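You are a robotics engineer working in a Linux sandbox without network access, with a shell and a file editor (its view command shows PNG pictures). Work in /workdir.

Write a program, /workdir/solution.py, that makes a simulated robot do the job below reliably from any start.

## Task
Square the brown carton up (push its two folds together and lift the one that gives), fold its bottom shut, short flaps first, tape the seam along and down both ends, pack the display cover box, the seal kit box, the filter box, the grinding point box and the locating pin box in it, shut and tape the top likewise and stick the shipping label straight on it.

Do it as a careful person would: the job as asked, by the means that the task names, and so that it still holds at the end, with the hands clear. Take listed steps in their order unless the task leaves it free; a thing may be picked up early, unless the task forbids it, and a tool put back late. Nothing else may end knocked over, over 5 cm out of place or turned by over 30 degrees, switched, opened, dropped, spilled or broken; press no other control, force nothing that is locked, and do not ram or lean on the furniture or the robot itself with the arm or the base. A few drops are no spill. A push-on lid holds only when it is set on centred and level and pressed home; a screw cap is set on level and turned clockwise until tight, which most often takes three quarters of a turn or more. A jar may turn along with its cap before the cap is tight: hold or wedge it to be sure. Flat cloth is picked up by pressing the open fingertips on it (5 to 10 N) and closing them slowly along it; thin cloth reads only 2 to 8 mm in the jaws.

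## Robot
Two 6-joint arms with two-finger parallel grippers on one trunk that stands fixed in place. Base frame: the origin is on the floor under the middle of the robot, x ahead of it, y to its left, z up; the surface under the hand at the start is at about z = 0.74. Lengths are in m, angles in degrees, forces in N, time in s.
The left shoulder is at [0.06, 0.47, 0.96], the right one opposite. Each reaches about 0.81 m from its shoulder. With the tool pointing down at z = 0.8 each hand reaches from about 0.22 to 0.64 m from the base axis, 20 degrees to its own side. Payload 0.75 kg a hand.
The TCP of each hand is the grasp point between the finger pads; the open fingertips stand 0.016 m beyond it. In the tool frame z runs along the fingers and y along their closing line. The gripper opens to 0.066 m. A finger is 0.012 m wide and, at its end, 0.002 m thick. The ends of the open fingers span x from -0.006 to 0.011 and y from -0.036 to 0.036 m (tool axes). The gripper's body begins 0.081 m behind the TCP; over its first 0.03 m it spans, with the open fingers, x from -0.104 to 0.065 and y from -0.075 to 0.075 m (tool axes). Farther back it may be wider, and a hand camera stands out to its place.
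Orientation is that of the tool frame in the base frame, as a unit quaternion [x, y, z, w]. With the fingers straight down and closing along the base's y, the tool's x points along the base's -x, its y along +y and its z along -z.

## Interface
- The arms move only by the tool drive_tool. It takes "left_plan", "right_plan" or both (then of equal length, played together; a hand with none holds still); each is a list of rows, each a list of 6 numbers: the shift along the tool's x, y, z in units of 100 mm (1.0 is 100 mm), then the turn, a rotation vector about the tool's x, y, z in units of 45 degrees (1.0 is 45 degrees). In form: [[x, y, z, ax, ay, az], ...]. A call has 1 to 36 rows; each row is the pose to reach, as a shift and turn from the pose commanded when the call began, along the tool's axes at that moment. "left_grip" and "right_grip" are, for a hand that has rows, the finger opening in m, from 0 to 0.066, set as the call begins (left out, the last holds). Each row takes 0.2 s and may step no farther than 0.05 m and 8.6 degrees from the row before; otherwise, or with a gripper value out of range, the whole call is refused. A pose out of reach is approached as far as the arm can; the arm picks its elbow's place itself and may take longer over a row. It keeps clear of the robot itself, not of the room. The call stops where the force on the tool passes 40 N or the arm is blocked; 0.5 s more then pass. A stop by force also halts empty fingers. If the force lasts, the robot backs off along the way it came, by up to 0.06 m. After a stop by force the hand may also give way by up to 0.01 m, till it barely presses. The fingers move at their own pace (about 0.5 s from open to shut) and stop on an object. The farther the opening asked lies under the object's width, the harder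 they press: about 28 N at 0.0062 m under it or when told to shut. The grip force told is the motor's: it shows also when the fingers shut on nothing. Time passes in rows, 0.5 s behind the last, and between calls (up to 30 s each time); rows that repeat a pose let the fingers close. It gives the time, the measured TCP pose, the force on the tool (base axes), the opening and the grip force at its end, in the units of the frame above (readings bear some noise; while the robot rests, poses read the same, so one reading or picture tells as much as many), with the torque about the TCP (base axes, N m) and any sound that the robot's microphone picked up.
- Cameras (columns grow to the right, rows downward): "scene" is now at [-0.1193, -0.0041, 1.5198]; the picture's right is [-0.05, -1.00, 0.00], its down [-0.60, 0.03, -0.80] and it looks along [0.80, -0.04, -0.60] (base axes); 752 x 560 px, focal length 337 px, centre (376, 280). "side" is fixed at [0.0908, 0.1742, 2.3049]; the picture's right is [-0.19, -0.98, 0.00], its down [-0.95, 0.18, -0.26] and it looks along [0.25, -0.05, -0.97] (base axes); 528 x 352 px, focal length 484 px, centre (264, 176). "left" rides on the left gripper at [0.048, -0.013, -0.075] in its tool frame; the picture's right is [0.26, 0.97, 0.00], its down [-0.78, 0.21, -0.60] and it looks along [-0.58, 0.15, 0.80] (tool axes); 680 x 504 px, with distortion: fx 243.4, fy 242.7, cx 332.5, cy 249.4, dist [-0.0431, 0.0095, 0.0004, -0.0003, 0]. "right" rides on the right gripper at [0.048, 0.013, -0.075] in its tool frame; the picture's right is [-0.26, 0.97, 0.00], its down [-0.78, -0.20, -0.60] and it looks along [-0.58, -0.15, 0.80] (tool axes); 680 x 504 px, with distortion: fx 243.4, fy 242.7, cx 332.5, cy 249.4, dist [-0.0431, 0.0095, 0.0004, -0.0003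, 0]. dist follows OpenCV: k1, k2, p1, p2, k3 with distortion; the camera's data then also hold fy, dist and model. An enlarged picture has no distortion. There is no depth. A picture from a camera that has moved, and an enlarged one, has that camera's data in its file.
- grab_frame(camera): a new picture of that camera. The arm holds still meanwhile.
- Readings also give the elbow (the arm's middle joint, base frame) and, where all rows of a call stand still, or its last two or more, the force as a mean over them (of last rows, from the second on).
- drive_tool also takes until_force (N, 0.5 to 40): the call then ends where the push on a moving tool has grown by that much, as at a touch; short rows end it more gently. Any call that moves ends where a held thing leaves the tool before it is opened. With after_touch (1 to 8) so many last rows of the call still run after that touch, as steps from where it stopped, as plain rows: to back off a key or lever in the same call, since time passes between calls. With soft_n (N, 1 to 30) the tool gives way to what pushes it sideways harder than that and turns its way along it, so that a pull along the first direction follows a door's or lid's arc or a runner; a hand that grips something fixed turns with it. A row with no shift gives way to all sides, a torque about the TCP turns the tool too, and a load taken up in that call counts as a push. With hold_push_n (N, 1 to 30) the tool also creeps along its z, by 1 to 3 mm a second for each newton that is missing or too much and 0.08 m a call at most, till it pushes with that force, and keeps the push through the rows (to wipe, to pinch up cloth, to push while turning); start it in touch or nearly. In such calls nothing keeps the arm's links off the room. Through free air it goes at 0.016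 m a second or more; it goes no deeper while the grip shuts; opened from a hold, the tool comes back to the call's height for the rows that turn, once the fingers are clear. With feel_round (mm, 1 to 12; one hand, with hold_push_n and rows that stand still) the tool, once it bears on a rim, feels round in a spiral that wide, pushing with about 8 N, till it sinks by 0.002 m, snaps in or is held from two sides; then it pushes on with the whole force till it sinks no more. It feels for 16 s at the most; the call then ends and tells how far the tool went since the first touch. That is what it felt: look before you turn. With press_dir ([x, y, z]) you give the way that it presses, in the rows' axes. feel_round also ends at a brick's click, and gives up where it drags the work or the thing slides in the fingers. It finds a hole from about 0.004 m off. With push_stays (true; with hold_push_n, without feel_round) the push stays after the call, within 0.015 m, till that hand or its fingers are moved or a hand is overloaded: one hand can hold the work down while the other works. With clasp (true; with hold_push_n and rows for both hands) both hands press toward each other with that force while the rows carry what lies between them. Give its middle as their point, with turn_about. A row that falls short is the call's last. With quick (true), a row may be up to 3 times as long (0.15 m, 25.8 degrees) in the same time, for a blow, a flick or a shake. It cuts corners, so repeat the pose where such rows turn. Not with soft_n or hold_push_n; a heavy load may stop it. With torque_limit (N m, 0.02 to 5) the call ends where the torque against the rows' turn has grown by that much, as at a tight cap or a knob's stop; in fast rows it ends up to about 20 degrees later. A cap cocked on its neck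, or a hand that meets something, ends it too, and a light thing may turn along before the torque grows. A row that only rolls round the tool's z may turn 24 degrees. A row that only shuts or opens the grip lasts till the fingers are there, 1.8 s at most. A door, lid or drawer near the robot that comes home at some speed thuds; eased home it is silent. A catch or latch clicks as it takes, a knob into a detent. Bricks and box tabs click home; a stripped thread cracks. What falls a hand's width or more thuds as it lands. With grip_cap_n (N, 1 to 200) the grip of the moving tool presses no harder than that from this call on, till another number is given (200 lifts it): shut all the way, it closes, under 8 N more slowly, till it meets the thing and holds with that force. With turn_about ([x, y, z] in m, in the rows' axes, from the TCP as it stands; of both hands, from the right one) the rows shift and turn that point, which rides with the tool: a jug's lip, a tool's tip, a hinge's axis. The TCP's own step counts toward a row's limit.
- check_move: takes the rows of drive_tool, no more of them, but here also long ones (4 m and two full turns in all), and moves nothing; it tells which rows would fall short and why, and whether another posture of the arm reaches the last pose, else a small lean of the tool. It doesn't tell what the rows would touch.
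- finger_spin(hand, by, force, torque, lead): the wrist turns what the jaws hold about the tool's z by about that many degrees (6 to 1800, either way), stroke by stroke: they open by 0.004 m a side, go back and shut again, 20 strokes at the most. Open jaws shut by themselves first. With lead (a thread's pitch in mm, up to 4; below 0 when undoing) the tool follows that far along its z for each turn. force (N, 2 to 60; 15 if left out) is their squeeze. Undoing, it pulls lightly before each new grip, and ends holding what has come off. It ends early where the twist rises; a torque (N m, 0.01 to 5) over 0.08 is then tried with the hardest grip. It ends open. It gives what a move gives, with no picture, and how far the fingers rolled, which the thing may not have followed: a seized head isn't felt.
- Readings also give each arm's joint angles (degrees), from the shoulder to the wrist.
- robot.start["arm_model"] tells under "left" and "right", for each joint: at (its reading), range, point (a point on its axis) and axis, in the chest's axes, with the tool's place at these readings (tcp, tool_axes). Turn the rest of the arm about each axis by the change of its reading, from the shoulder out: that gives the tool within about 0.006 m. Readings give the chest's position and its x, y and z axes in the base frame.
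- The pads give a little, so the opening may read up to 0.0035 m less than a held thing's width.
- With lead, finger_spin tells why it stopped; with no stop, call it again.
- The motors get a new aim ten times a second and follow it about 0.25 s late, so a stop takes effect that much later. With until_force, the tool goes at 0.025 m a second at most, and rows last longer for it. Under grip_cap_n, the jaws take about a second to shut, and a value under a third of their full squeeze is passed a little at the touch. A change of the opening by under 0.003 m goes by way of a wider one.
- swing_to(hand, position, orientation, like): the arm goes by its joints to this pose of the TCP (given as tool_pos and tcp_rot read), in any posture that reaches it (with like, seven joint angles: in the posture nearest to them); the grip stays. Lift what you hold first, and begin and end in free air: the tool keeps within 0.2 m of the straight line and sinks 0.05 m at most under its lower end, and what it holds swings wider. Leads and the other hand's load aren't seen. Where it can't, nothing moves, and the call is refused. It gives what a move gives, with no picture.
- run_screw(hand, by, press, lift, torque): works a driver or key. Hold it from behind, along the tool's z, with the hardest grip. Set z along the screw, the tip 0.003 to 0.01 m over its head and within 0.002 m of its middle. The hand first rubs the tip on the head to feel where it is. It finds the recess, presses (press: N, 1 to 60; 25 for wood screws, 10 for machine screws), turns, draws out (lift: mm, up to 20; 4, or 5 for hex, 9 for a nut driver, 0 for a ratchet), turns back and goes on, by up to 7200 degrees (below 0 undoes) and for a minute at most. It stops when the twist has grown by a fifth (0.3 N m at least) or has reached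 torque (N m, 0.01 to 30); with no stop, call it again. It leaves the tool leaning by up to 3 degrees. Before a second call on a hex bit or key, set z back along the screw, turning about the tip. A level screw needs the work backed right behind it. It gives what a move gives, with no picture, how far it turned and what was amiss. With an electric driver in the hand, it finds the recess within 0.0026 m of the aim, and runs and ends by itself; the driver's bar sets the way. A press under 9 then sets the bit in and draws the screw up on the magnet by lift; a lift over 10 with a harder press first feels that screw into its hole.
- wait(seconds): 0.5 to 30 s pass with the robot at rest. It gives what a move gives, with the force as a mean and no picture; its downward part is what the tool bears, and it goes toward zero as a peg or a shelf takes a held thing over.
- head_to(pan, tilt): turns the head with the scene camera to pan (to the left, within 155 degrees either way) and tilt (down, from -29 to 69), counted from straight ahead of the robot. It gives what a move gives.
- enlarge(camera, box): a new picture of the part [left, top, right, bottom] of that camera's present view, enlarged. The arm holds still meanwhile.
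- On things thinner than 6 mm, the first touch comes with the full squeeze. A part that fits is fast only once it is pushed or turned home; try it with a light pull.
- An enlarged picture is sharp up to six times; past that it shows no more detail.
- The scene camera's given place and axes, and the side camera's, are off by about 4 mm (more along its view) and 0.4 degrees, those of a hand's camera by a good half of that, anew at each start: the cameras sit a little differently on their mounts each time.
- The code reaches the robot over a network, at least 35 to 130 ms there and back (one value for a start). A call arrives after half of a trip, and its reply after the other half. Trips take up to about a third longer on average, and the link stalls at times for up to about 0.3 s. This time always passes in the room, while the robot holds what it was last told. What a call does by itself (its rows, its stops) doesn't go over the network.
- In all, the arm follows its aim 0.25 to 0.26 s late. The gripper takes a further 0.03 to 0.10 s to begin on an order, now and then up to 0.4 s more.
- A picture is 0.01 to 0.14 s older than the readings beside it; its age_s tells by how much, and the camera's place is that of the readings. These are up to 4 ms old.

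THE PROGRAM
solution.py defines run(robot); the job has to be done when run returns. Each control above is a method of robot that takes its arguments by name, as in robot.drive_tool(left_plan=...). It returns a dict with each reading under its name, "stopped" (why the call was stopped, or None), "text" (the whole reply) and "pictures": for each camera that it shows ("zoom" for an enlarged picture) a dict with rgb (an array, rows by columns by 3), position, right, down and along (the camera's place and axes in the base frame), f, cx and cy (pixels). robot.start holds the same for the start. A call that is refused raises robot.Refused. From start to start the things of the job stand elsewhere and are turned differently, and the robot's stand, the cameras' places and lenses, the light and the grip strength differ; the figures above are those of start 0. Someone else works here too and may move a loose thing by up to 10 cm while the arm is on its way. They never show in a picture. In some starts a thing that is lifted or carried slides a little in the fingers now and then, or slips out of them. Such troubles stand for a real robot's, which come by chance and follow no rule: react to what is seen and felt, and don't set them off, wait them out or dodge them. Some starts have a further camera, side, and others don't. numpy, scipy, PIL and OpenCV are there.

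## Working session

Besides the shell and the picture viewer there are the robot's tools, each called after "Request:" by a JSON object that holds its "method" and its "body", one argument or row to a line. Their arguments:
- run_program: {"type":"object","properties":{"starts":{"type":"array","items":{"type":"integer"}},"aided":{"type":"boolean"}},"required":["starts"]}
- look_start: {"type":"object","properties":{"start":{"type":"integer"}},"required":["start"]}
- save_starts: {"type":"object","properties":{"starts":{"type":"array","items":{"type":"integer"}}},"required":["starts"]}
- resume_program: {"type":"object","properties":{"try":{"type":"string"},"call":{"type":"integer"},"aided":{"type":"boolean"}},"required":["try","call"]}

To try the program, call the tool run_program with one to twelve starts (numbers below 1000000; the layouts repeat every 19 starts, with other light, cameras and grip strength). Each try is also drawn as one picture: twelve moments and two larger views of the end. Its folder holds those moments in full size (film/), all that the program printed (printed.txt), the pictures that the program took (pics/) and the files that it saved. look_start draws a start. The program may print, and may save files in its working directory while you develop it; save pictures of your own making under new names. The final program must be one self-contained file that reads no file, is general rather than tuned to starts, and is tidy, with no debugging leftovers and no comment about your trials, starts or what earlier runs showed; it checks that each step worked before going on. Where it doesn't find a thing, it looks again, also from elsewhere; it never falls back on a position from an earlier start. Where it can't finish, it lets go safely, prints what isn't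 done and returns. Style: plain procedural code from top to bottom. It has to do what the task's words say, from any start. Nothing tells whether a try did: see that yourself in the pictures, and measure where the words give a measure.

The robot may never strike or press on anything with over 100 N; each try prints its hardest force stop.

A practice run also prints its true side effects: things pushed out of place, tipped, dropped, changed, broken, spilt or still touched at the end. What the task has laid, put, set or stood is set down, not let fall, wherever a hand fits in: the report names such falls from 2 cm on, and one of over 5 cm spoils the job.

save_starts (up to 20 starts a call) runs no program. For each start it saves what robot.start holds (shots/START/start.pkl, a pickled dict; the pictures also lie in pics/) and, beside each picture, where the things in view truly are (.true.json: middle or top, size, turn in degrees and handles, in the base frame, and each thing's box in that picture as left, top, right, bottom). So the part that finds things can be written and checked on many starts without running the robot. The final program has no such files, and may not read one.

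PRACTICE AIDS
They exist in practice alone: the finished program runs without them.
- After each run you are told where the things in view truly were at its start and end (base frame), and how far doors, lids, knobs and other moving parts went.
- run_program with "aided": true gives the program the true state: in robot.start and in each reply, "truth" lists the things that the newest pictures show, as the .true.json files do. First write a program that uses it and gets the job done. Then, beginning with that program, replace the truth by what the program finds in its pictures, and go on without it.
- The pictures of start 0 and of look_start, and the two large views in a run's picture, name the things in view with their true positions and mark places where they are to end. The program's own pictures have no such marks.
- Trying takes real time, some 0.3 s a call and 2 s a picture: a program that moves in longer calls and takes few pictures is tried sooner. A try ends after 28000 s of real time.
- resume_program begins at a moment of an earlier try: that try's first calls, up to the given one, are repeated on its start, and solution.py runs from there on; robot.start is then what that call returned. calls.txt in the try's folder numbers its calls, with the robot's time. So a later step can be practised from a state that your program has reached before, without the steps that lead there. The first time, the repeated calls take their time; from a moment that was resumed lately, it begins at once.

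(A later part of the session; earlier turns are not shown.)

View /tmp/a.png

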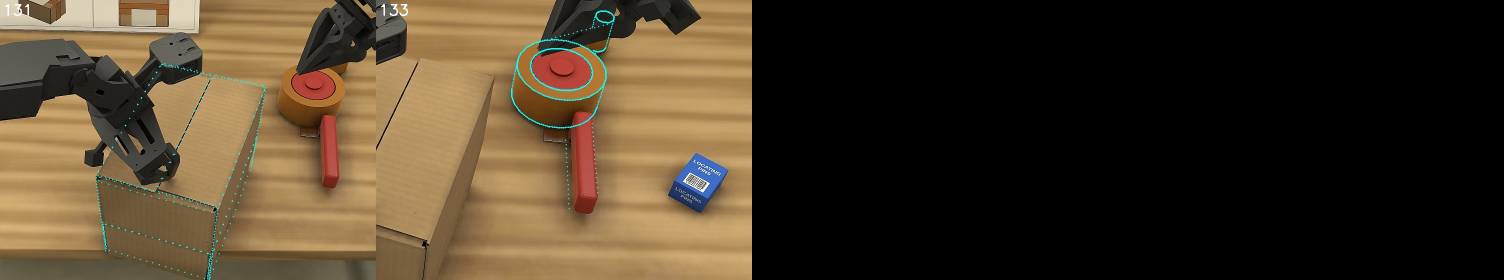

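```bash
cd /workdir; wc -l src/*.py; cat src/f_tape.py; cat dev/e.py; cat dev/chk.py
```

```text
  331 src/a_core.py
    6 src/b_dims.py
  461 src/c_see.py
  118 src/c_things.py
   97 src/d_square.py
   88 src/d_turn.py
  113 src/dbg.py
   88 src/e_flaps.py
  124 src/f_tape.py
   87 src/g_pack.py
 1513 total


# ---------------------------------------------------------------- taping

GUN_WEIGHT, GUN_MASS_CENTRE = 4.5, vec(0.11, 0.005, 0)
GUN_GRIP = vec(0.045, 0, -0.005)
GUN_DROOP = 45                          # lifted, it turns in the jaws until its tail meets the gripper
GUN_LEAN = 3                            # keeps it against that stop when it is pressed down
TAPE_PUSH = 11
TAPE_DOWN = 0.058                       # how far the roller runs on each end wall


def carry_gun(axes, roller):
    """Note the gun's axes and its roller's place in the tool frame."""
    state["gun"] = axes, roller
    state["right"].update(contact=roller, load=(GUN_WEIGHT, roller + axes @ (GUN_MASS_CENTRE - ROLLER)))


def gun_axes(run, rise):
    """The gun running along run, handle ahead and raised by rise."""
    u, w = -cos(rise) * run - sin(rise) * Z, np.cross(Z, run)
    return rot(run, -GUN_LEAN) @ np.column_stack([u, np.cross(w, u), w])


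def roller_at(point, run, rise, push=NO_PUSH):
    axes, roller = state["gun"]
    tool = gun_axes(run, rise) @ axes.T
    return pose(point - tool @ roller, tool, push)


def roller_place():
    position, axes, _ = measured("right")
    return position + axes @ state["gun"][1]


def watch_gun():
    """The gun turns in the jaws under load: look at it and note how it is held now."""
    position, tool, _ = measured("right")
    axes = tool @ state["gun"][0]
    origin = roller_place() - axes @ ROLLER
    picture = look_at(origin + axes @ vec(0.13, 0, 0), 0.15)
    centre, along = state["carton"]
    carton = block_shape(vec(LENGTH, WIDTH, HEIGHT), top_height() - HEIGHT)(np.array([[*centre[:2], heading(along)]]))[1][0]
    shape = gun_at(picture, origin, axes, GUN_GRIP, tool, carton)
    found, merit = fit(picture, edge_field(picture), shape, np.zeros(6), (0.006, 0.005, 0.006, 7, 9, 16))
    note('gun', found, round(merit, 2)); sketch(picture, shape, found)
    if merit > 0.2:
        turned_axes = Rotation.from_rotvec(found[3:], degrees=True).as_matrix() @ state["gun"][0]
        carry_gun(turned_axes, state["gun"][1] + found[:3] + (turned_axes - state["gun"][0]) @ (ROLLER - GUN_GRIP))
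    return merit > 0.2


def gun_arc(handle, u):
    """Poses of the right hand from the lying gun's handle up round its nose."""
    v = np.cross(Z, u)
    axes = frame(-Z, -v)
    twist = inverse("right", pose(handle, axes))[5] % 360 - 360
    axes = rot(Z, min(0, twist + 171)) @ axes
    start = handle + GUN_GRIP[0] * u + GUN_GRIP[2] * Z
    nose = start + (ROLLER[0] + ROLLER_RADIUS - GUN_GRIP[0]) * u
    return [pose(nose + rot(v, angle) @ (start - nose), axes) for angle in np.linspace(0, GUN_DROOP, 6)]


def take_gun(handle, u):
    arc = gun_arc(handle, u)
    swing("right", shifted(arc[0], 0.1 * Z))
    move(right=arc[0], right_grip=0.055)
    settle("right")
    grip("right", 0, grip_cap_n=12)
    lying = frame(Z, np.cross(Z, u))
    axes = arc[0][1].T @ rot(lying[:, 1], GUN_DROOP) @ lying
    carry_gun(axes, axes @ (ROLLER - GUN_GRIP))
    move(right=arc[1:] + [shifted(arc[0], 0.22 * Z)], step=0.025)
    grip("right", 0, grip_cap_n=200)


def put_gun_back(handle, u):
    arc = gun_arc(handle, u)
    move(right=[pose(arc[0][0] + 0.27 * Z, rot(Z, -100) @ arc[0][1]), shifted(arc[-1], 0.08 * Z), arc[-1]], step=0.03)
    state["right"].update(contact=TIP, load=None)
    move(right=arc[-2::-1], step=0.015)
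    grip("right", 0.055)
    shift("right", 0.15 * Z)


def roll_tape(top, run):
    """One strip up the far end, along the seam and down the near end. top is the middle of the seam."""
    def roll(along, up, rise, push=NO_PUSH):
        move(right=roller_at(top + along * run + up * Z, run, rise, push), step=0.009)
        place = roller_place() - top
        print('roll %.3f %.3f %.0f'%(along,up,rise),'F %.0f %.0f'%(push@run,push[2]),'-> %.3f %.3f'%(place@run,place[2]),felt('right'))
        return place @ run, place[2]

    roll(-0.15, -TAPE_DOWN, 90)
    roll(-0.12, -TAPE_DOWN, 90, 9 * run); glook('wall',top,run)
    wall, _ = roll(-0.12, -0.02, 90, 9 * run)
    for up in np.arange(-0.016, 0.03, 0.004):
        along, height = roll(-0.12, up, 90, 9 * run)
        if along - wall > 0.012:
            break
    glook('over',top,run)
    for along in (-0.085, -0.06, -0.04):
        _, height = roll(along, height, 75, -TAPE_PUSH * Z)
    hold_beside_seam(top - 0.03 * run, run); glook('aside',top,run); mark('aside')
    for along in (-0.01, 0.02, 0.05, 0.075, 0.095):
        _, height = roll(along, height, 75, -TAPE_PUSH * Z)
    for rise in (60, 45, 30):
        _, height = roll(0.095, height, rise, -8 * Z)
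    glook('tilt',top,run); rep(); mark('tilt')
    for along, up, push in ((0.108, -0.006, -5 * Z), (0.12, -0.006, -2 * Z), (0.135, -0.012, NO_PUSH), (0.125, -0.02, NO_PUSH),
                            (0.116, -0.02, -8 * run), (0.116, -0.045, -8 * run), (0.116, -0.065, -8 * run)):
        roll(along, up, 30, push)
    glook('down',top,run); rep(); mark('down')
    for rise in (40, 50, 60):
        roll(0.116, -0.06, rise, -5 * run)
    roll(0.16, -0.055, 60)
    roll(0.17, 0.05, 60)


def hold_beside_seam(top, run):
    left = np.cross(run, Z)
    axes, point = aim(heading(-left), 35), top + 0.058 * left
    move(left=[shifted(measured("left"), 0.04 * Z), tip_at(point + 0.04 * Z, axes), tip_at(point, axes),
               tip_at(point, axes, -18 * Z)], step=0.025)
def run(robot):
    begin(robot)
    find_carton((90,90,90,90),leeway=2); cart()
    C,al=state['carton']; t=-al; top=C+top_height()*Z
    take_gun(*find_gun()); mark('gun')
    p,R,_=wanted('right'); T=roller_at(top-0.17*t-0.045*Z,t,90)
    move(right=[pose(p+0.05*Z,rot(Z,-100)@R),shifted(T,-0.1*Y+0.05*Z),T]); mark('pre')
    def at(s,z,rise,push=NO_PUSH,tag=None):
        move(right=roller_at(top+s*t+z*Z,t,rise,push),step=0.012)
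        if tag: watch_gun(); gstate(tag,top,t)
    at(-0.16,0.02,90,tag='high'); at(-0.16,-0.058,90,tag='low'); at(-0.14,-0.058,90); settle('right'); at(-0.14,-0.058,90,tag='near')
    at(-0.1255,-0.058,90,2*t,tag='2N'); at(-0.1255,-0.058,90,4*t,tag='4N'); at(-0.1255,-0.058,90,4*t,tag='4N')
    at(-0.1255,-0.035,90,4*t,tag='-35'); at(-0.1255,-0.01,90,4*t,tag='-10')
    for a in (20,45,70,90): at(-0.1135-0.012*cos(a),0.012*sin(a),90-a/6,4*cos(a)*t-6*sin(a)*Z)
    watch_gun(); gstate('edge',top,t)
    at(-0.085,0.012,75,-8*Z,tag='-85'); at(-0.04,0.012,75,-8*Z,tag='-40'); mark('-40')
import glob
src=''.join(open(f).read() for f in sorted(glob.glob('/workdir/src/[a-z]_*.py')))
exec(src)
np.set_printoptions(precision=3, suppress=True, linewidth=200)
A=vec
def chk(tag,hand,poses,like=None):
    Q=[];R=[]
    for p in poses:
        like=inverse(hand,p,like); Q.append(like); R.append(wrist_reach(hand,p))
    Q=np.array(Q); bad=(Q<JOINT_LOW).any() or (Q>JOINT_HIGH).any() or max(R)>0.59 or (len(Q)>1 and abs(np.diff(Q,axis=0)).max()>60)
    print(tag,hand[0],'BAD' if bad else 'ok ','reach %.3f..%.3f'%(min(R),max(R)),' '.join('%d..%d'%(a,b) for a,b in zip(Q.min(0),Q.max(0))))
```

```bash
cd /workdir; cat src/a_core.py src/b_dims.py src/dbg.py; cat mk.sh
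```

```text
"""Square a flat carton, tape its bottom, pack five boxes, tape its top and label it."""
import cv2
import numpy as np
from scipy import ndimage, optimize
from scipy.spatial.transform import Rotation

X, Y, Z = np.eye(3)
NO_PUSH = np.zeros(3)
HANDS = ("left", "right")
SIDE = {"left": 1.0, "right": -1.0}
TABLE = 0.74
TIP = np.array([0.005, 0, 0.016])        # the fingertips in the tool frame

state = {}


class Trouble(Exception):
    """A step did not work and the job cannot go on."""


# ---------------------------------------------------------------- geometry

def vec(*values):
    return np.array(values, float)


def unit(v):
    return np.asarray(v, float) / np.linalg.norm(v)


def sin(degrees):
    return np.sin(np.radians(degrees))


def cos(degrees):
    return np.cos(np.radians(degrees))


def heading(v):
    return np.degrees(np.arctan2(v[1], v[0]))


def level(degrees):
    return vec(cos(degrees), sin(degrees), 0)


def wrap(degrees, period=360):
    return (degrees + period / 2) % period - period / 2


def rot(axis, degrees):
    return Rotation.from_rotvec(unit(axis) * np.radians(degrees)).as_matrix()


def angle_between(a, b):
    return np.degrees(Rotation.from_matrix(a.T @ b).magnitude())


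def frame(z, y):
    """Tool axes with the fingers along z, closing as nearly along y as can be."""
    z = unit(z)
    y = unit(y - z * (y @ z))
    return np.column_stack([np.cross(y, z), y, z])


def aim(azimuth, pitch, roll=0.0):
    """Tool axes with the fingers toward an azimuth, pitched below the horizontal."""
    return rot(Z, azimuth) @ rot(Y, pitch) @ rot(X, roll) @ rot(Y, 90)


def pose(position, axes, push=NO_PUSH):
    """A TCP pose, with the force that the hand is to exert there."""
    return np.asarray(position, float), axes, np.asarray(push, float)


def tip_at(point, axes, push=NO_PUSH):
    return pose(point - axes @ TIP, axes, push)


def tip_of(target):
    return target[0] + target[1] @ TIP


def shifted(start, shift, push=NO_PUSH):
    return pose(start[0] + shift, start[1], push)


def turned(start, centre, turn, shift=0.0):
    return pose(centre + shift + turn @ (start[0] - centre), turn @ start[1], turn @ start[2])


def blend(a, b, k):
    turn = Rotation.from_matrix(a[1].T @ b[1]).as_rotvec()
    return a[0] + k * (b[0] - a[0]), a[1] @ Rotation.from_rotvec(k * turn).as_matrix(), a[2] + k * (b[2] - a[2])


# ---------------------------------------------------------------- the arms

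SHOULDER = vec(0.06, -0.47, 0.96)
UPPER_ARM, FOREARM, WRIST_TO_TCP = vec(0.0595, 0, 0.3), 0.3, 0.1997
JOINT_LOW, JOINT_HIGH = vec(-175, -104, 2, -175, -105, -175), vec(175, 70, 178, 175, 126, 175)
STIFFNESS = vec(78, 260, 210, 70, 130, 25)          # N m / rad
SAG, SAG_PER_LEVER = vec(0, -0.3, 0.6, 0, 0, 0), vec(0, -2.65, 0, -2.6, -1.8, 0)
FRICTION, FRICTION_PER_LEVER = vec(0.26, 0, 0.42, 0.19, 0.16, 0.3), vec(0, 1.5, 0, 0, 0, 0)
FLANGE = rot(Y, 90)
REACH = 0.575                                       # shoulder to wrist, elbow still bent


def mirror(hand):
    return np.diag([1.0, -SIDE[hand], 1.0])


def forward(hand, q):
    """TCP position and axes for six joint angles, and each joint's place and axis."""
    m = mirror(hand)
    place, axes, joints = SHOULDER, np.eye(3), []
    links = (0 * X, UPPER_ARM, FOREARM * X, 0 * X, 0 * X, WRIST_TO_TCP * X)
    for axis, angle, link in zip((Z, Y, Y, X, Y, X), q - vec(0, 0, 90, 0, 0, 0), links):
        joints.append((m @ place, -SIDE[hand] * m @ axes @ axis))
        axes = axes @ rot(axis, angle)
        place = place + axes @ link
    return m @ place, m @ axes @ FLANGE @ m, joints


def wrist_reach(hand, target):
    return np.linalg.norm(target[0] - WRIST_TO_TCP * target[1][:, 2] - mirror(hand) @ SHOULDER)


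def within_reach(hand, target):
    """The pose, leaned about its fingertips toward the shoulder as far as the arm needs."""
    tip = tip_of(target)
    axis = np.cross(-target[1][:, 2], mirror(hand) @ SHOULDER - tip)
    for lean in range(60):
        leaned = tip_at(tip, rot(axis, lean) @ target[1], target[2])
        if wrist_reach(hand, leaned) < REACH:
            break
    return leaned


def easy_line(hand, point, line):
    """Of a line's two directions, the one that twists the wrist less."""
    return line if np.cross(Z, point - mirror(hand) @ SHOULDER) @ line > 0 else -line


def inverse(hand, target, like=None):
    """Joint angles for a pose; of the two wrist postures the one nearer to like."""
    m = mirror(hand)
    axes = m @ target[1] @ m
    wrist = m @ target[0] - WRIST_TO_TCP * axes[:, 2] - SHOULDER
    upper = np.linalg.norm(UPPER_ARM)
    span = np.clip(np.linalg.norm(wrist), 0.05, upper + FOREARM - 1e-4)
    rise = np.arctan2(wrist[2], np.hypot(wrist[0], wrist[1]))
    upper_rise = np.degrees(rise + np.arccos((upper ** 2 + span ** 2 - FOREARM ** 2) / (2 * upper * span)))
    fore_rise = np.degrees(rise - np.arccos((FOREARM ** 2 + span ** 2 - upper ** 2) / (2 * FOREARM * span)))
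    shoulder = np.degrees(np.arctan2(UPPER_ARM[2], UPPER_ARM[0])) - upper_rise
    w = (rot(Z, heading(wrist)) @ rot(Y, -fore_rise)).T @ axes @ FLANGE.T
    roll, bend, twist = np.degrees([np.arctan2(w[1, 0], -w[2, 0]), np.arccos(np.clip(w[0, 0], -1, 1)),
                                    np.arctan2(w[0, 1], w[0, 2])])
    if like is not None and abs(wrap(roll - like[3])) > 90:
        roll, bend, twist = wrap(roll + 180), -bend, wrap(twist + 180)
    return vec(heading(wrist), shoulder, 90 - fore_rise - shoulder, roll, bend, twist)


def torques(joints, point, force):
    return np.array([np.cross(point - place, force) @ axis for place, axis in joints])


def read_pose(hand):
    readings = state["readings"]
    return pose(readings[hand + "_tool_pos"], Rotation.from_quat(readings[hand + "_tcp_rot"]).as_matrix())


def joint_angles(hand):
    """The readings with the joints' zero errors taken out."""
    like = np.delete(state["readings"][hand + "_joint angles"], 2)
    return inverse(hand, read_pose(hand), like) + state[hand]["zero error"]


def measured(hand):
    return pose(*forward(hand, joint_angles(hand))[:2])


def fingertip(hand):
    return tip_of(measured(hand))


def wanted(hand):
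    return state[hand]["want"]


def opening(hand):
    return state["readings"][hand + "_grip_width"]


def felt(hand):
    return np.array(state["readings"][hand + "_force"])


def call(name, **arguments):
    reply = getattr(state["robot"], name)(**arguments)
    state["readings"].update({key: value for key, value in reply.items() if key != "pictures"})
    return reply


def wait(seconds):
    call("wait", seconds=seconds)


def forget_command(hand):
    """Take the pose that the hand is in as the commanded one."""
    state[hand].update(want=measured(hand), command=read_pose(hand), goal=joint_angles(hand), way=np.zeros(6), trim=np.zeros(6))


def begin(robot):
    state.update(robot=robot, readings={key: value for key, value in robot.start.items() if key != "pictures"})
    state["camera error"] = np.zeros(6)
    for hand in HANDS:
        state[hand] = {"load": None, "contact": TIP, "zero error": np.zeros(6)}
        forget_command(hand)


def command_for(hand, arm, target):
    """The pose to command so that the soft joints come to rest at target; updates arm."""
    q = inverse(hand, target, arm["goal"])
    position, axes, joints = forward(hand, q)
    lever = torques(joints, position, Z)
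    goal = q + np.degrees(torques(joints, position + axes @ arm["contact"], target[2]) / STIFFNESS)
    arm["way"] = np.clip(arm["way"] + wrap(goal - arm["goal"]) / 0.15, -1, 1)
    arm["trim"] = arm["trim"] * np.exp(-np.linalg.norm(target[0] - arm["want"][0]) / 0.25)
    q = goal + arm["trim"] - SAG - SAG_PER_LEVER * lever + arm["way"] * (FRICTION + FRICTION_PER_LEVER * abs(lever))
    if arm["load"]:
        weight, centre = arm["load"]
        q = q + np.degrees(torques(joints, position + axes @ centre, weight * Z) / STIFFNESS)
    arm.update(want=target, goal=goal, command=pose(*forward(hand, q - arm["zero error"])[:2]))


def subdivide(paths, step, turn):
    """Cut paths of equal length into rows that are played together."""
    rows = []
    for i in range(1, len(next(iter(paths.values())))):
        parts = max(max(np.linalg.norm(path[i][0] - path[i - 1][0]) / step,
                        angle_between(path[i][1], path[i - 1][1]) / turn,
                        np.linalg.norm(path[i][2] - path[i - 1][2]) / 6, 1) for path in paths.values())
        for k in np.linspace(0, 1, int(np.ceil(parts - 1e-6)) + 1)[1:]:
            rows.append({hand: blend(path[i - 1], path[i], k) for hand, path in paths.items()})
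    return rows


def move(left=None, right=None, step=0.035, turn=7.0, **options):
    """Lead one or both hands through a pose or a list of poses. Returns why it stopped, or None."""
    paths = {hand: [wanted(hand)] + (path if isinstance(path, list) else [path])
             for hand, path in zip(HANDS, (left, right)) if path is not None}
    length = max(map(len, paths.values()))
    paths = {hand: path + path[-1:] * (length - len(path)) for hand, path in paths.items()}
    arms, rows = {hand: state[hand] for hand in paths}, []
    for targets in subdivide(paths, step, turn):
        before, arms = arms, {hand: dict(arm) for hand, arm in arms.items()}
        for hand in arms:
            command_for(hand, arms[hand], targets[hand])
        commands = subdivide({hand: [before[hand]["command"], arms[hand]["command"]] for hand in arms}, 0.049, 8.5)
        rows += [{hand: dict(arms[hand], command=command[hand]) for hand in arms} for command in commands]
    while rows:
        batch, rows = rows[:36], rows[36:]
        plans = {}
        for hand in paths:
            position, axes, _ = state[hand]["command"]
            plans[hand + "_plan"] = [
                np.r_[axes.T @ (row[hand]["command"][0] - position) / 0.1,
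                      Rotation.from_matrix(axes.T @ row[hand]["command"][1]).as_rotvec(degrees=True) / 45].tolist()
                for row in batch]
        reply = call("drive_tool", **plans, **options)
        if reply["stopped"] or "out of reach" in reply["text"]:
            for hand in paths:
                forget_command(hand)
                if not reply["stopped"]:
                    command_for(hand, state[hand], measured(hand))
            return reply["stopped"] or "out of reach"
        state.update(batch[-1])
    return None


def move_both(poses, **options):
    """Like move, for a list of {hand: pose}."""
    return move(**{hand: [each[hand] for each in poses] for hand in poses[0]}, **options)


def settle(*hands, tolerance=0.002):
    """Take out what is left between the wanted and the measured pose of free hands."""
    off = [hand for hand in hands if np.linalg.norm(measured(hand)[0] - wanted(hand)[0]) > tolerance]
    for hand in off:
        arm = state[hand]
        error = wrap(arm["goal"] - inverse(hand, measured(hand), arm["goal"]))
        arm.update(trim=arm["trim"] + error, way=np.clip(arm["way"] + error / 0.15, -1, 1))
    if off:
        move(**{hand: wanted(hand) for hand in off})


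def shift(hand, by, **options):
    return move(**{hand: shifted(wanted(hand), by)}, **options)


def grip(hand, width, **options):
    return move(**{hand: wanted(hand), hand + "_grip": width}, **options)


def swing(hand, target, detour=True):
    """Go to a pose by the joints; this also makes the commanded pose known exactly."""
    q = inverse(hand, target)
    arm = dict(state[hand], goal=q, way=np.sign(q - joint_angles(hand)), trim=np.zeros(6))
    command_for(hand, arm, target)
    try:
        stopped = call("swing_to", hand=hand, position=arm["command"][0].tolist(), like=np.insert(q, 2, 0).tolist(),
                       orientation=Rotation.from_matrix(arm["command"][1]).as_quat().tolist())["stopped"]
    except state["robot"].Refused:
        if not detour:
            raise Trouble(f"the {hand} arm finds no way")
        swing(hand, parking(hand), False)
        return swing(hand, target, False)
    state[hand] = arm
    if stopped:
        forget_command(hand)
    return stopped


def parking(hand):
    return pose(vec(0.36, 0.56 * SIDE[hand], 1.02), frame(-Z, Y))


def park(*hands):
    for hand in hands or HANDS:
        swing(hand, parking(hand))


# ---------------------------------------------------------------- the carton

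LENGTH, WIDTH, HEIGHT = 0.227, 0.1575, 0.103        # outside, squared up
LONG_FLAP, SHORT_FLAP, CARD = 0.076, 0.066, 0.0035

# ================================================================ DEV
import builtins, pickle, base64, json
np.set_printoptions(precision=4, suppress=True, linewidth=200)
A=vec
def print(*a):
    with open('log.txt','a') as f: builtins.print(*a,file=f)
RESUME=None
DEV={'n':0,'truth':None}
def _dump():
    st={k:v for k,v in state.items() if k not in('robot',)}
    st['readings']={k:v for k,v in state['readings'].items() if k not in('truth','text','arm_model')}
    st['readings']={k:v for k,v in st['readings'].items() if 'times' not in k}
    with open('states.txt','a') as f: f.write('RESUME=(%d,%r)\n'%(DEV['n'],base64.b64encode(pickle.dumps(st)).decode()))
_call=call
def call(name,**kw):
    _dump(); r=_call(name,**kw); DEV['n']+=1
    if r.get('truth') is not None and r.get('pictures'): DEV['truth']=r['truth']
    if r.get('stopped'): print('STOP',DEV['n'],name,r['stopped'])
    if 'out of reach' in r['text'] or 'stopped in row' in r['text']: print('  SHORT',DEV['n'],[l for l in r['text'].split('\n') if 'out of reach' in l or 'stopped in row' in l])
    h=[l for l in r['text'].split('\n') if l.startswith('heard')]
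    if h: print('  ',DEV['n'],h[0])
    return r
_begin=begin
def begin(robot):
    _begin(robot); DEV['truth']=robot.start.get('truth')
    if RESUME:
        DEV['n']=RESUME[0]; st=pickle.loads(base64.b64decode(RESUME[1]))
        if 'cmd' in st:
            state['readings']={**st['last'],**state['readings']}
            for h in HANDS: state[h]['command']=pose(*st['cmd'][h])
            state['view']=st.get('view')
        else: state.update(st)
def mark(name): _dump(); print('MARK',name,DEV['n'],'t',state['readings']['time'])
def thing(n):
    for t in DEV['truth'] or []:
        if t['name']==n: return t
def dproject(pic,P):
    d=np.asarray(P,float)-pic['position']
    return np.stack([pic['cx']+pic['f']*(d@pic['right'])/(d@pic['along']),pic['cy']+pic['f']*(d@pic['down'])/(d@pic['along'])],-1)
def dzoom(P,rad):
    return look_at(np.asarray(P),rad)
    pic=state['view']; c=dproject(pic,P); h=pic['f']*rad/((np.asarray(P)-pic['position'])@pic['along'])
    H,W=560,752
    box=[max(0,c[0]-h*W/H),max(0,c[1]-h),min(W,c[0]+h*W/H),min(H,c[1]+h)]
    return call('enlarge',camera='scene',box=[int(round(v)) for v in box])['pictures']['zoom']
def cart(tag=''):
    o={}
    for t in DEV['truth'] or []:
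        n=t['name']
        if n=='brown carton': o['C']=(t['centre'],t['yaw'],t['tilt'])
        elif n.startswith('brown carton') and 'now' in t: o[''.join(w[0] for w in n.split()[2:]).replace('f','F',1) if n.split()[2]=='front' else ''.join(w[0] for w in n.split()[2:])]=t['now']
    print(tag,' '.join('%s=%s'%kv for kv in sorted(o.items())))
def rep(tag='',hands=HANDS):
    for h in ([hands] if isinstance(hands,str) else hands):
        p,R,_=measured(h); c,C,_=wanted(h)
        print(tag,h[0],'tip',fingertip(h).round(3),'err',((p-c)*1000).round(),'rot',np.degrees(Rotation.from_matrix(R@C.T).as_rotvec()).round(1),'F',felt(h).round(),'w',opening(h),'q',joint_angles(h).round(0))
def see(t="",C=(0.42,0.0,0.87),r=0.2): rep(t); dzoom(A(*C),r); cart()
def tbox():
    t=thing('brown carton inside'); return A(*t['top'][:2],0.0),-level(t['yaw'])

def gun_true(tag=''):
    g=thing('red tape gun'); p,R,_=measured('right')
    if g is None: print(tag,'no gun'); return
    if 'handles' not in g: print(tag,g); return
    h=A(*g['handles'][0]); d=A(*g['centre'])-h; v=-R[:,1]
    for i in range(3):
        u=unit(d-0.017*v); v=unit(v-u*(u@v))
    G=np.column_stack([u,v,np.cross(u,v)])
    print(tag,'roller',(h+G@ROLLER).round(3),'u',u.round(2),'yaw',g['yaw'],'tilt',g['tilt'],'gam',np.degrees(np.arctan2(-R[:,2]@G[:,2],R[:,2]@u)).round(1),'g',(G.T@(p-h)).round(3),'pry',np.degrees(np.arcsin(-u@R[:,1])).round(1),'w',opening('right'))
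    return h,G
def gunframe(t,al):
    u=-(cos(al)*t+sin(al)*Z); w=np.cross(Z,t); return np.column_stack([u,np.cross(w,u),w])
def gun_set(r,G):
    state['gun']=(r,G); state['right'].update(contact=r,load=(4.5,r+G@(A(0.12,0.005,0)-ROLLER)))
def gun_cal(tag='cal'):
    h,G=gun_true(tag); p,R,_=measured('right'); gun_set(R.T@(h+G@ROLLER-p),R.T@G)
def gun_tool(Pr,t,al,push=NO_PUSH):
    r,G=state['gun']; R=gunframe(t,al)@G.T; return pose(Pr-R@r,R,push)
def tcarton():
    f=thing('brown carton'); l=level(f['yaw']); w=np.cross(Z,l); c=A(*f['centre'])
    o=[A(*t['centre']) for t in DEV['truth'] if t['name'].startswith('brown carton') and 'centre' in t]
    w=w*np.sign(w@(np.mean(o,0)-c)); b=thing('brown carton back wall')
    c=(c+A(*b['centre']))/2 if b else c+0.077*w
    return c*[1,1,0],(l if l[0]<0 else -l)
def glook(tag,C,t,P=None,r=0.19):
    dzoom(roller_place()*0.7+0.3*C+0.04*Z,r); o=gun_true(tag); w=np.cross(Z,t)
    if o: d=o[0]+o[1]@ROLLER-C; print('   s %.3f lat %.3f z %.3f'%(d@t,d@w,d[2]),'al %.0f'%np.degrees(np.arctan2(-o[1][2,0],-o[1][:,0]@t)),'F',felt('right'),'err',((measured('right')[0]-wanted('right')[0])*1000).round())
def roller_read():
    p,R,_=measured('right'); return p+R@state['gun'][0]

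def note(*a): print(*a)
SK={'n':0}
def sketch(pic,shape,p):
    im=pic['rgb'].copy(); e,q=shape(np.array([p],float)); P=spread_along(e[0],16); v=in_sight(pic['position'],P,q[0])
    for u in project(pic,P[v]): cv2.circle(im,(int(u[0]-0.5),int(u[1]-0.5)),1,(0,255,255),-1)
    cv2.putText(im,str(DEV['n']),(5,30),0,1,(255,255,255),2); cv2.imwrite('s%04d.jpg'%DEV['n'],im[:,:,::-1])
def true_gun():
    "handle and axes from the truth: u from centre-handle, w from the tilt"
    g=thing('red tape gun')
    if not g or 'handles' not in g: return None
    h=A(*g['handles'][0]); d=A(*g['centre'])-h; G0=measured('right')[1]@state['gun'][0]
    def res(r):
        G=Rotation.from_rotvec(r,degrees=True).as_matrix()@G0
        return np.r_[(G@A(0.093,0.017,0)-d)/0.0007,(np.degrees(np.arccos(np.clip(G[2,2],-1,1)))-g['tilt'])/0.4,wrap(heading(G[:,0])-g['yaw'])*np.hypot(*G[:2,0])/0.4,r/30]
    r=optimize.least_squares(res,np.zeros(3)).x
    return h,Rotation.from_rotvec(r,degrees=True).as_matrix()@G0
def gstate(tag,top,run):
    def desc(P,G):
        w=np.cross(Z,run); d=P-top
        return 's%.0f l%.0f z%.0f rise%.0f yaw%.0f lean%.0f'%(1000*d@run,1000*d@w,1000*d[2],np.degrees(np.arctan2(-G[2,0],-G[:,0]@run)),np.degrees(np.arcsin(G[:,2]@run)),np.degrees(np.arcsin(G[2,2])))
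    t=true_gun(); R=measured('right')[1]; G=state['gun'][0]
    print('G',tag,desc(roller_place(),R@G),'| true',t and desc(t[0]+t[1]@ROLLER,t[1]),'| tw%.0f droop%.0f'%(np.degrees(np.arctan2(G[0,1],-G[1,1])),np.degrees(np.arctan2(G[2,0],-G[2,2]))),'w%.1f'%(1000*opening('right')),'F',felt('right').round())
# mk.sh [run call]
cd /workdir
if [ -n "$1" ]; then grep -m1 "^RESUME=($2," /workdir/runs/$1/states.txt > /tmp/res.txt || echo NO STATE; else : > /tmp/res.txt; fi
cat src/[a-z]_*.py src/dbg.py /tmp/res.txt dev/e.py > solution.py; python3 -m py_compile solution.py 2>&1 | cut -c1-200
```

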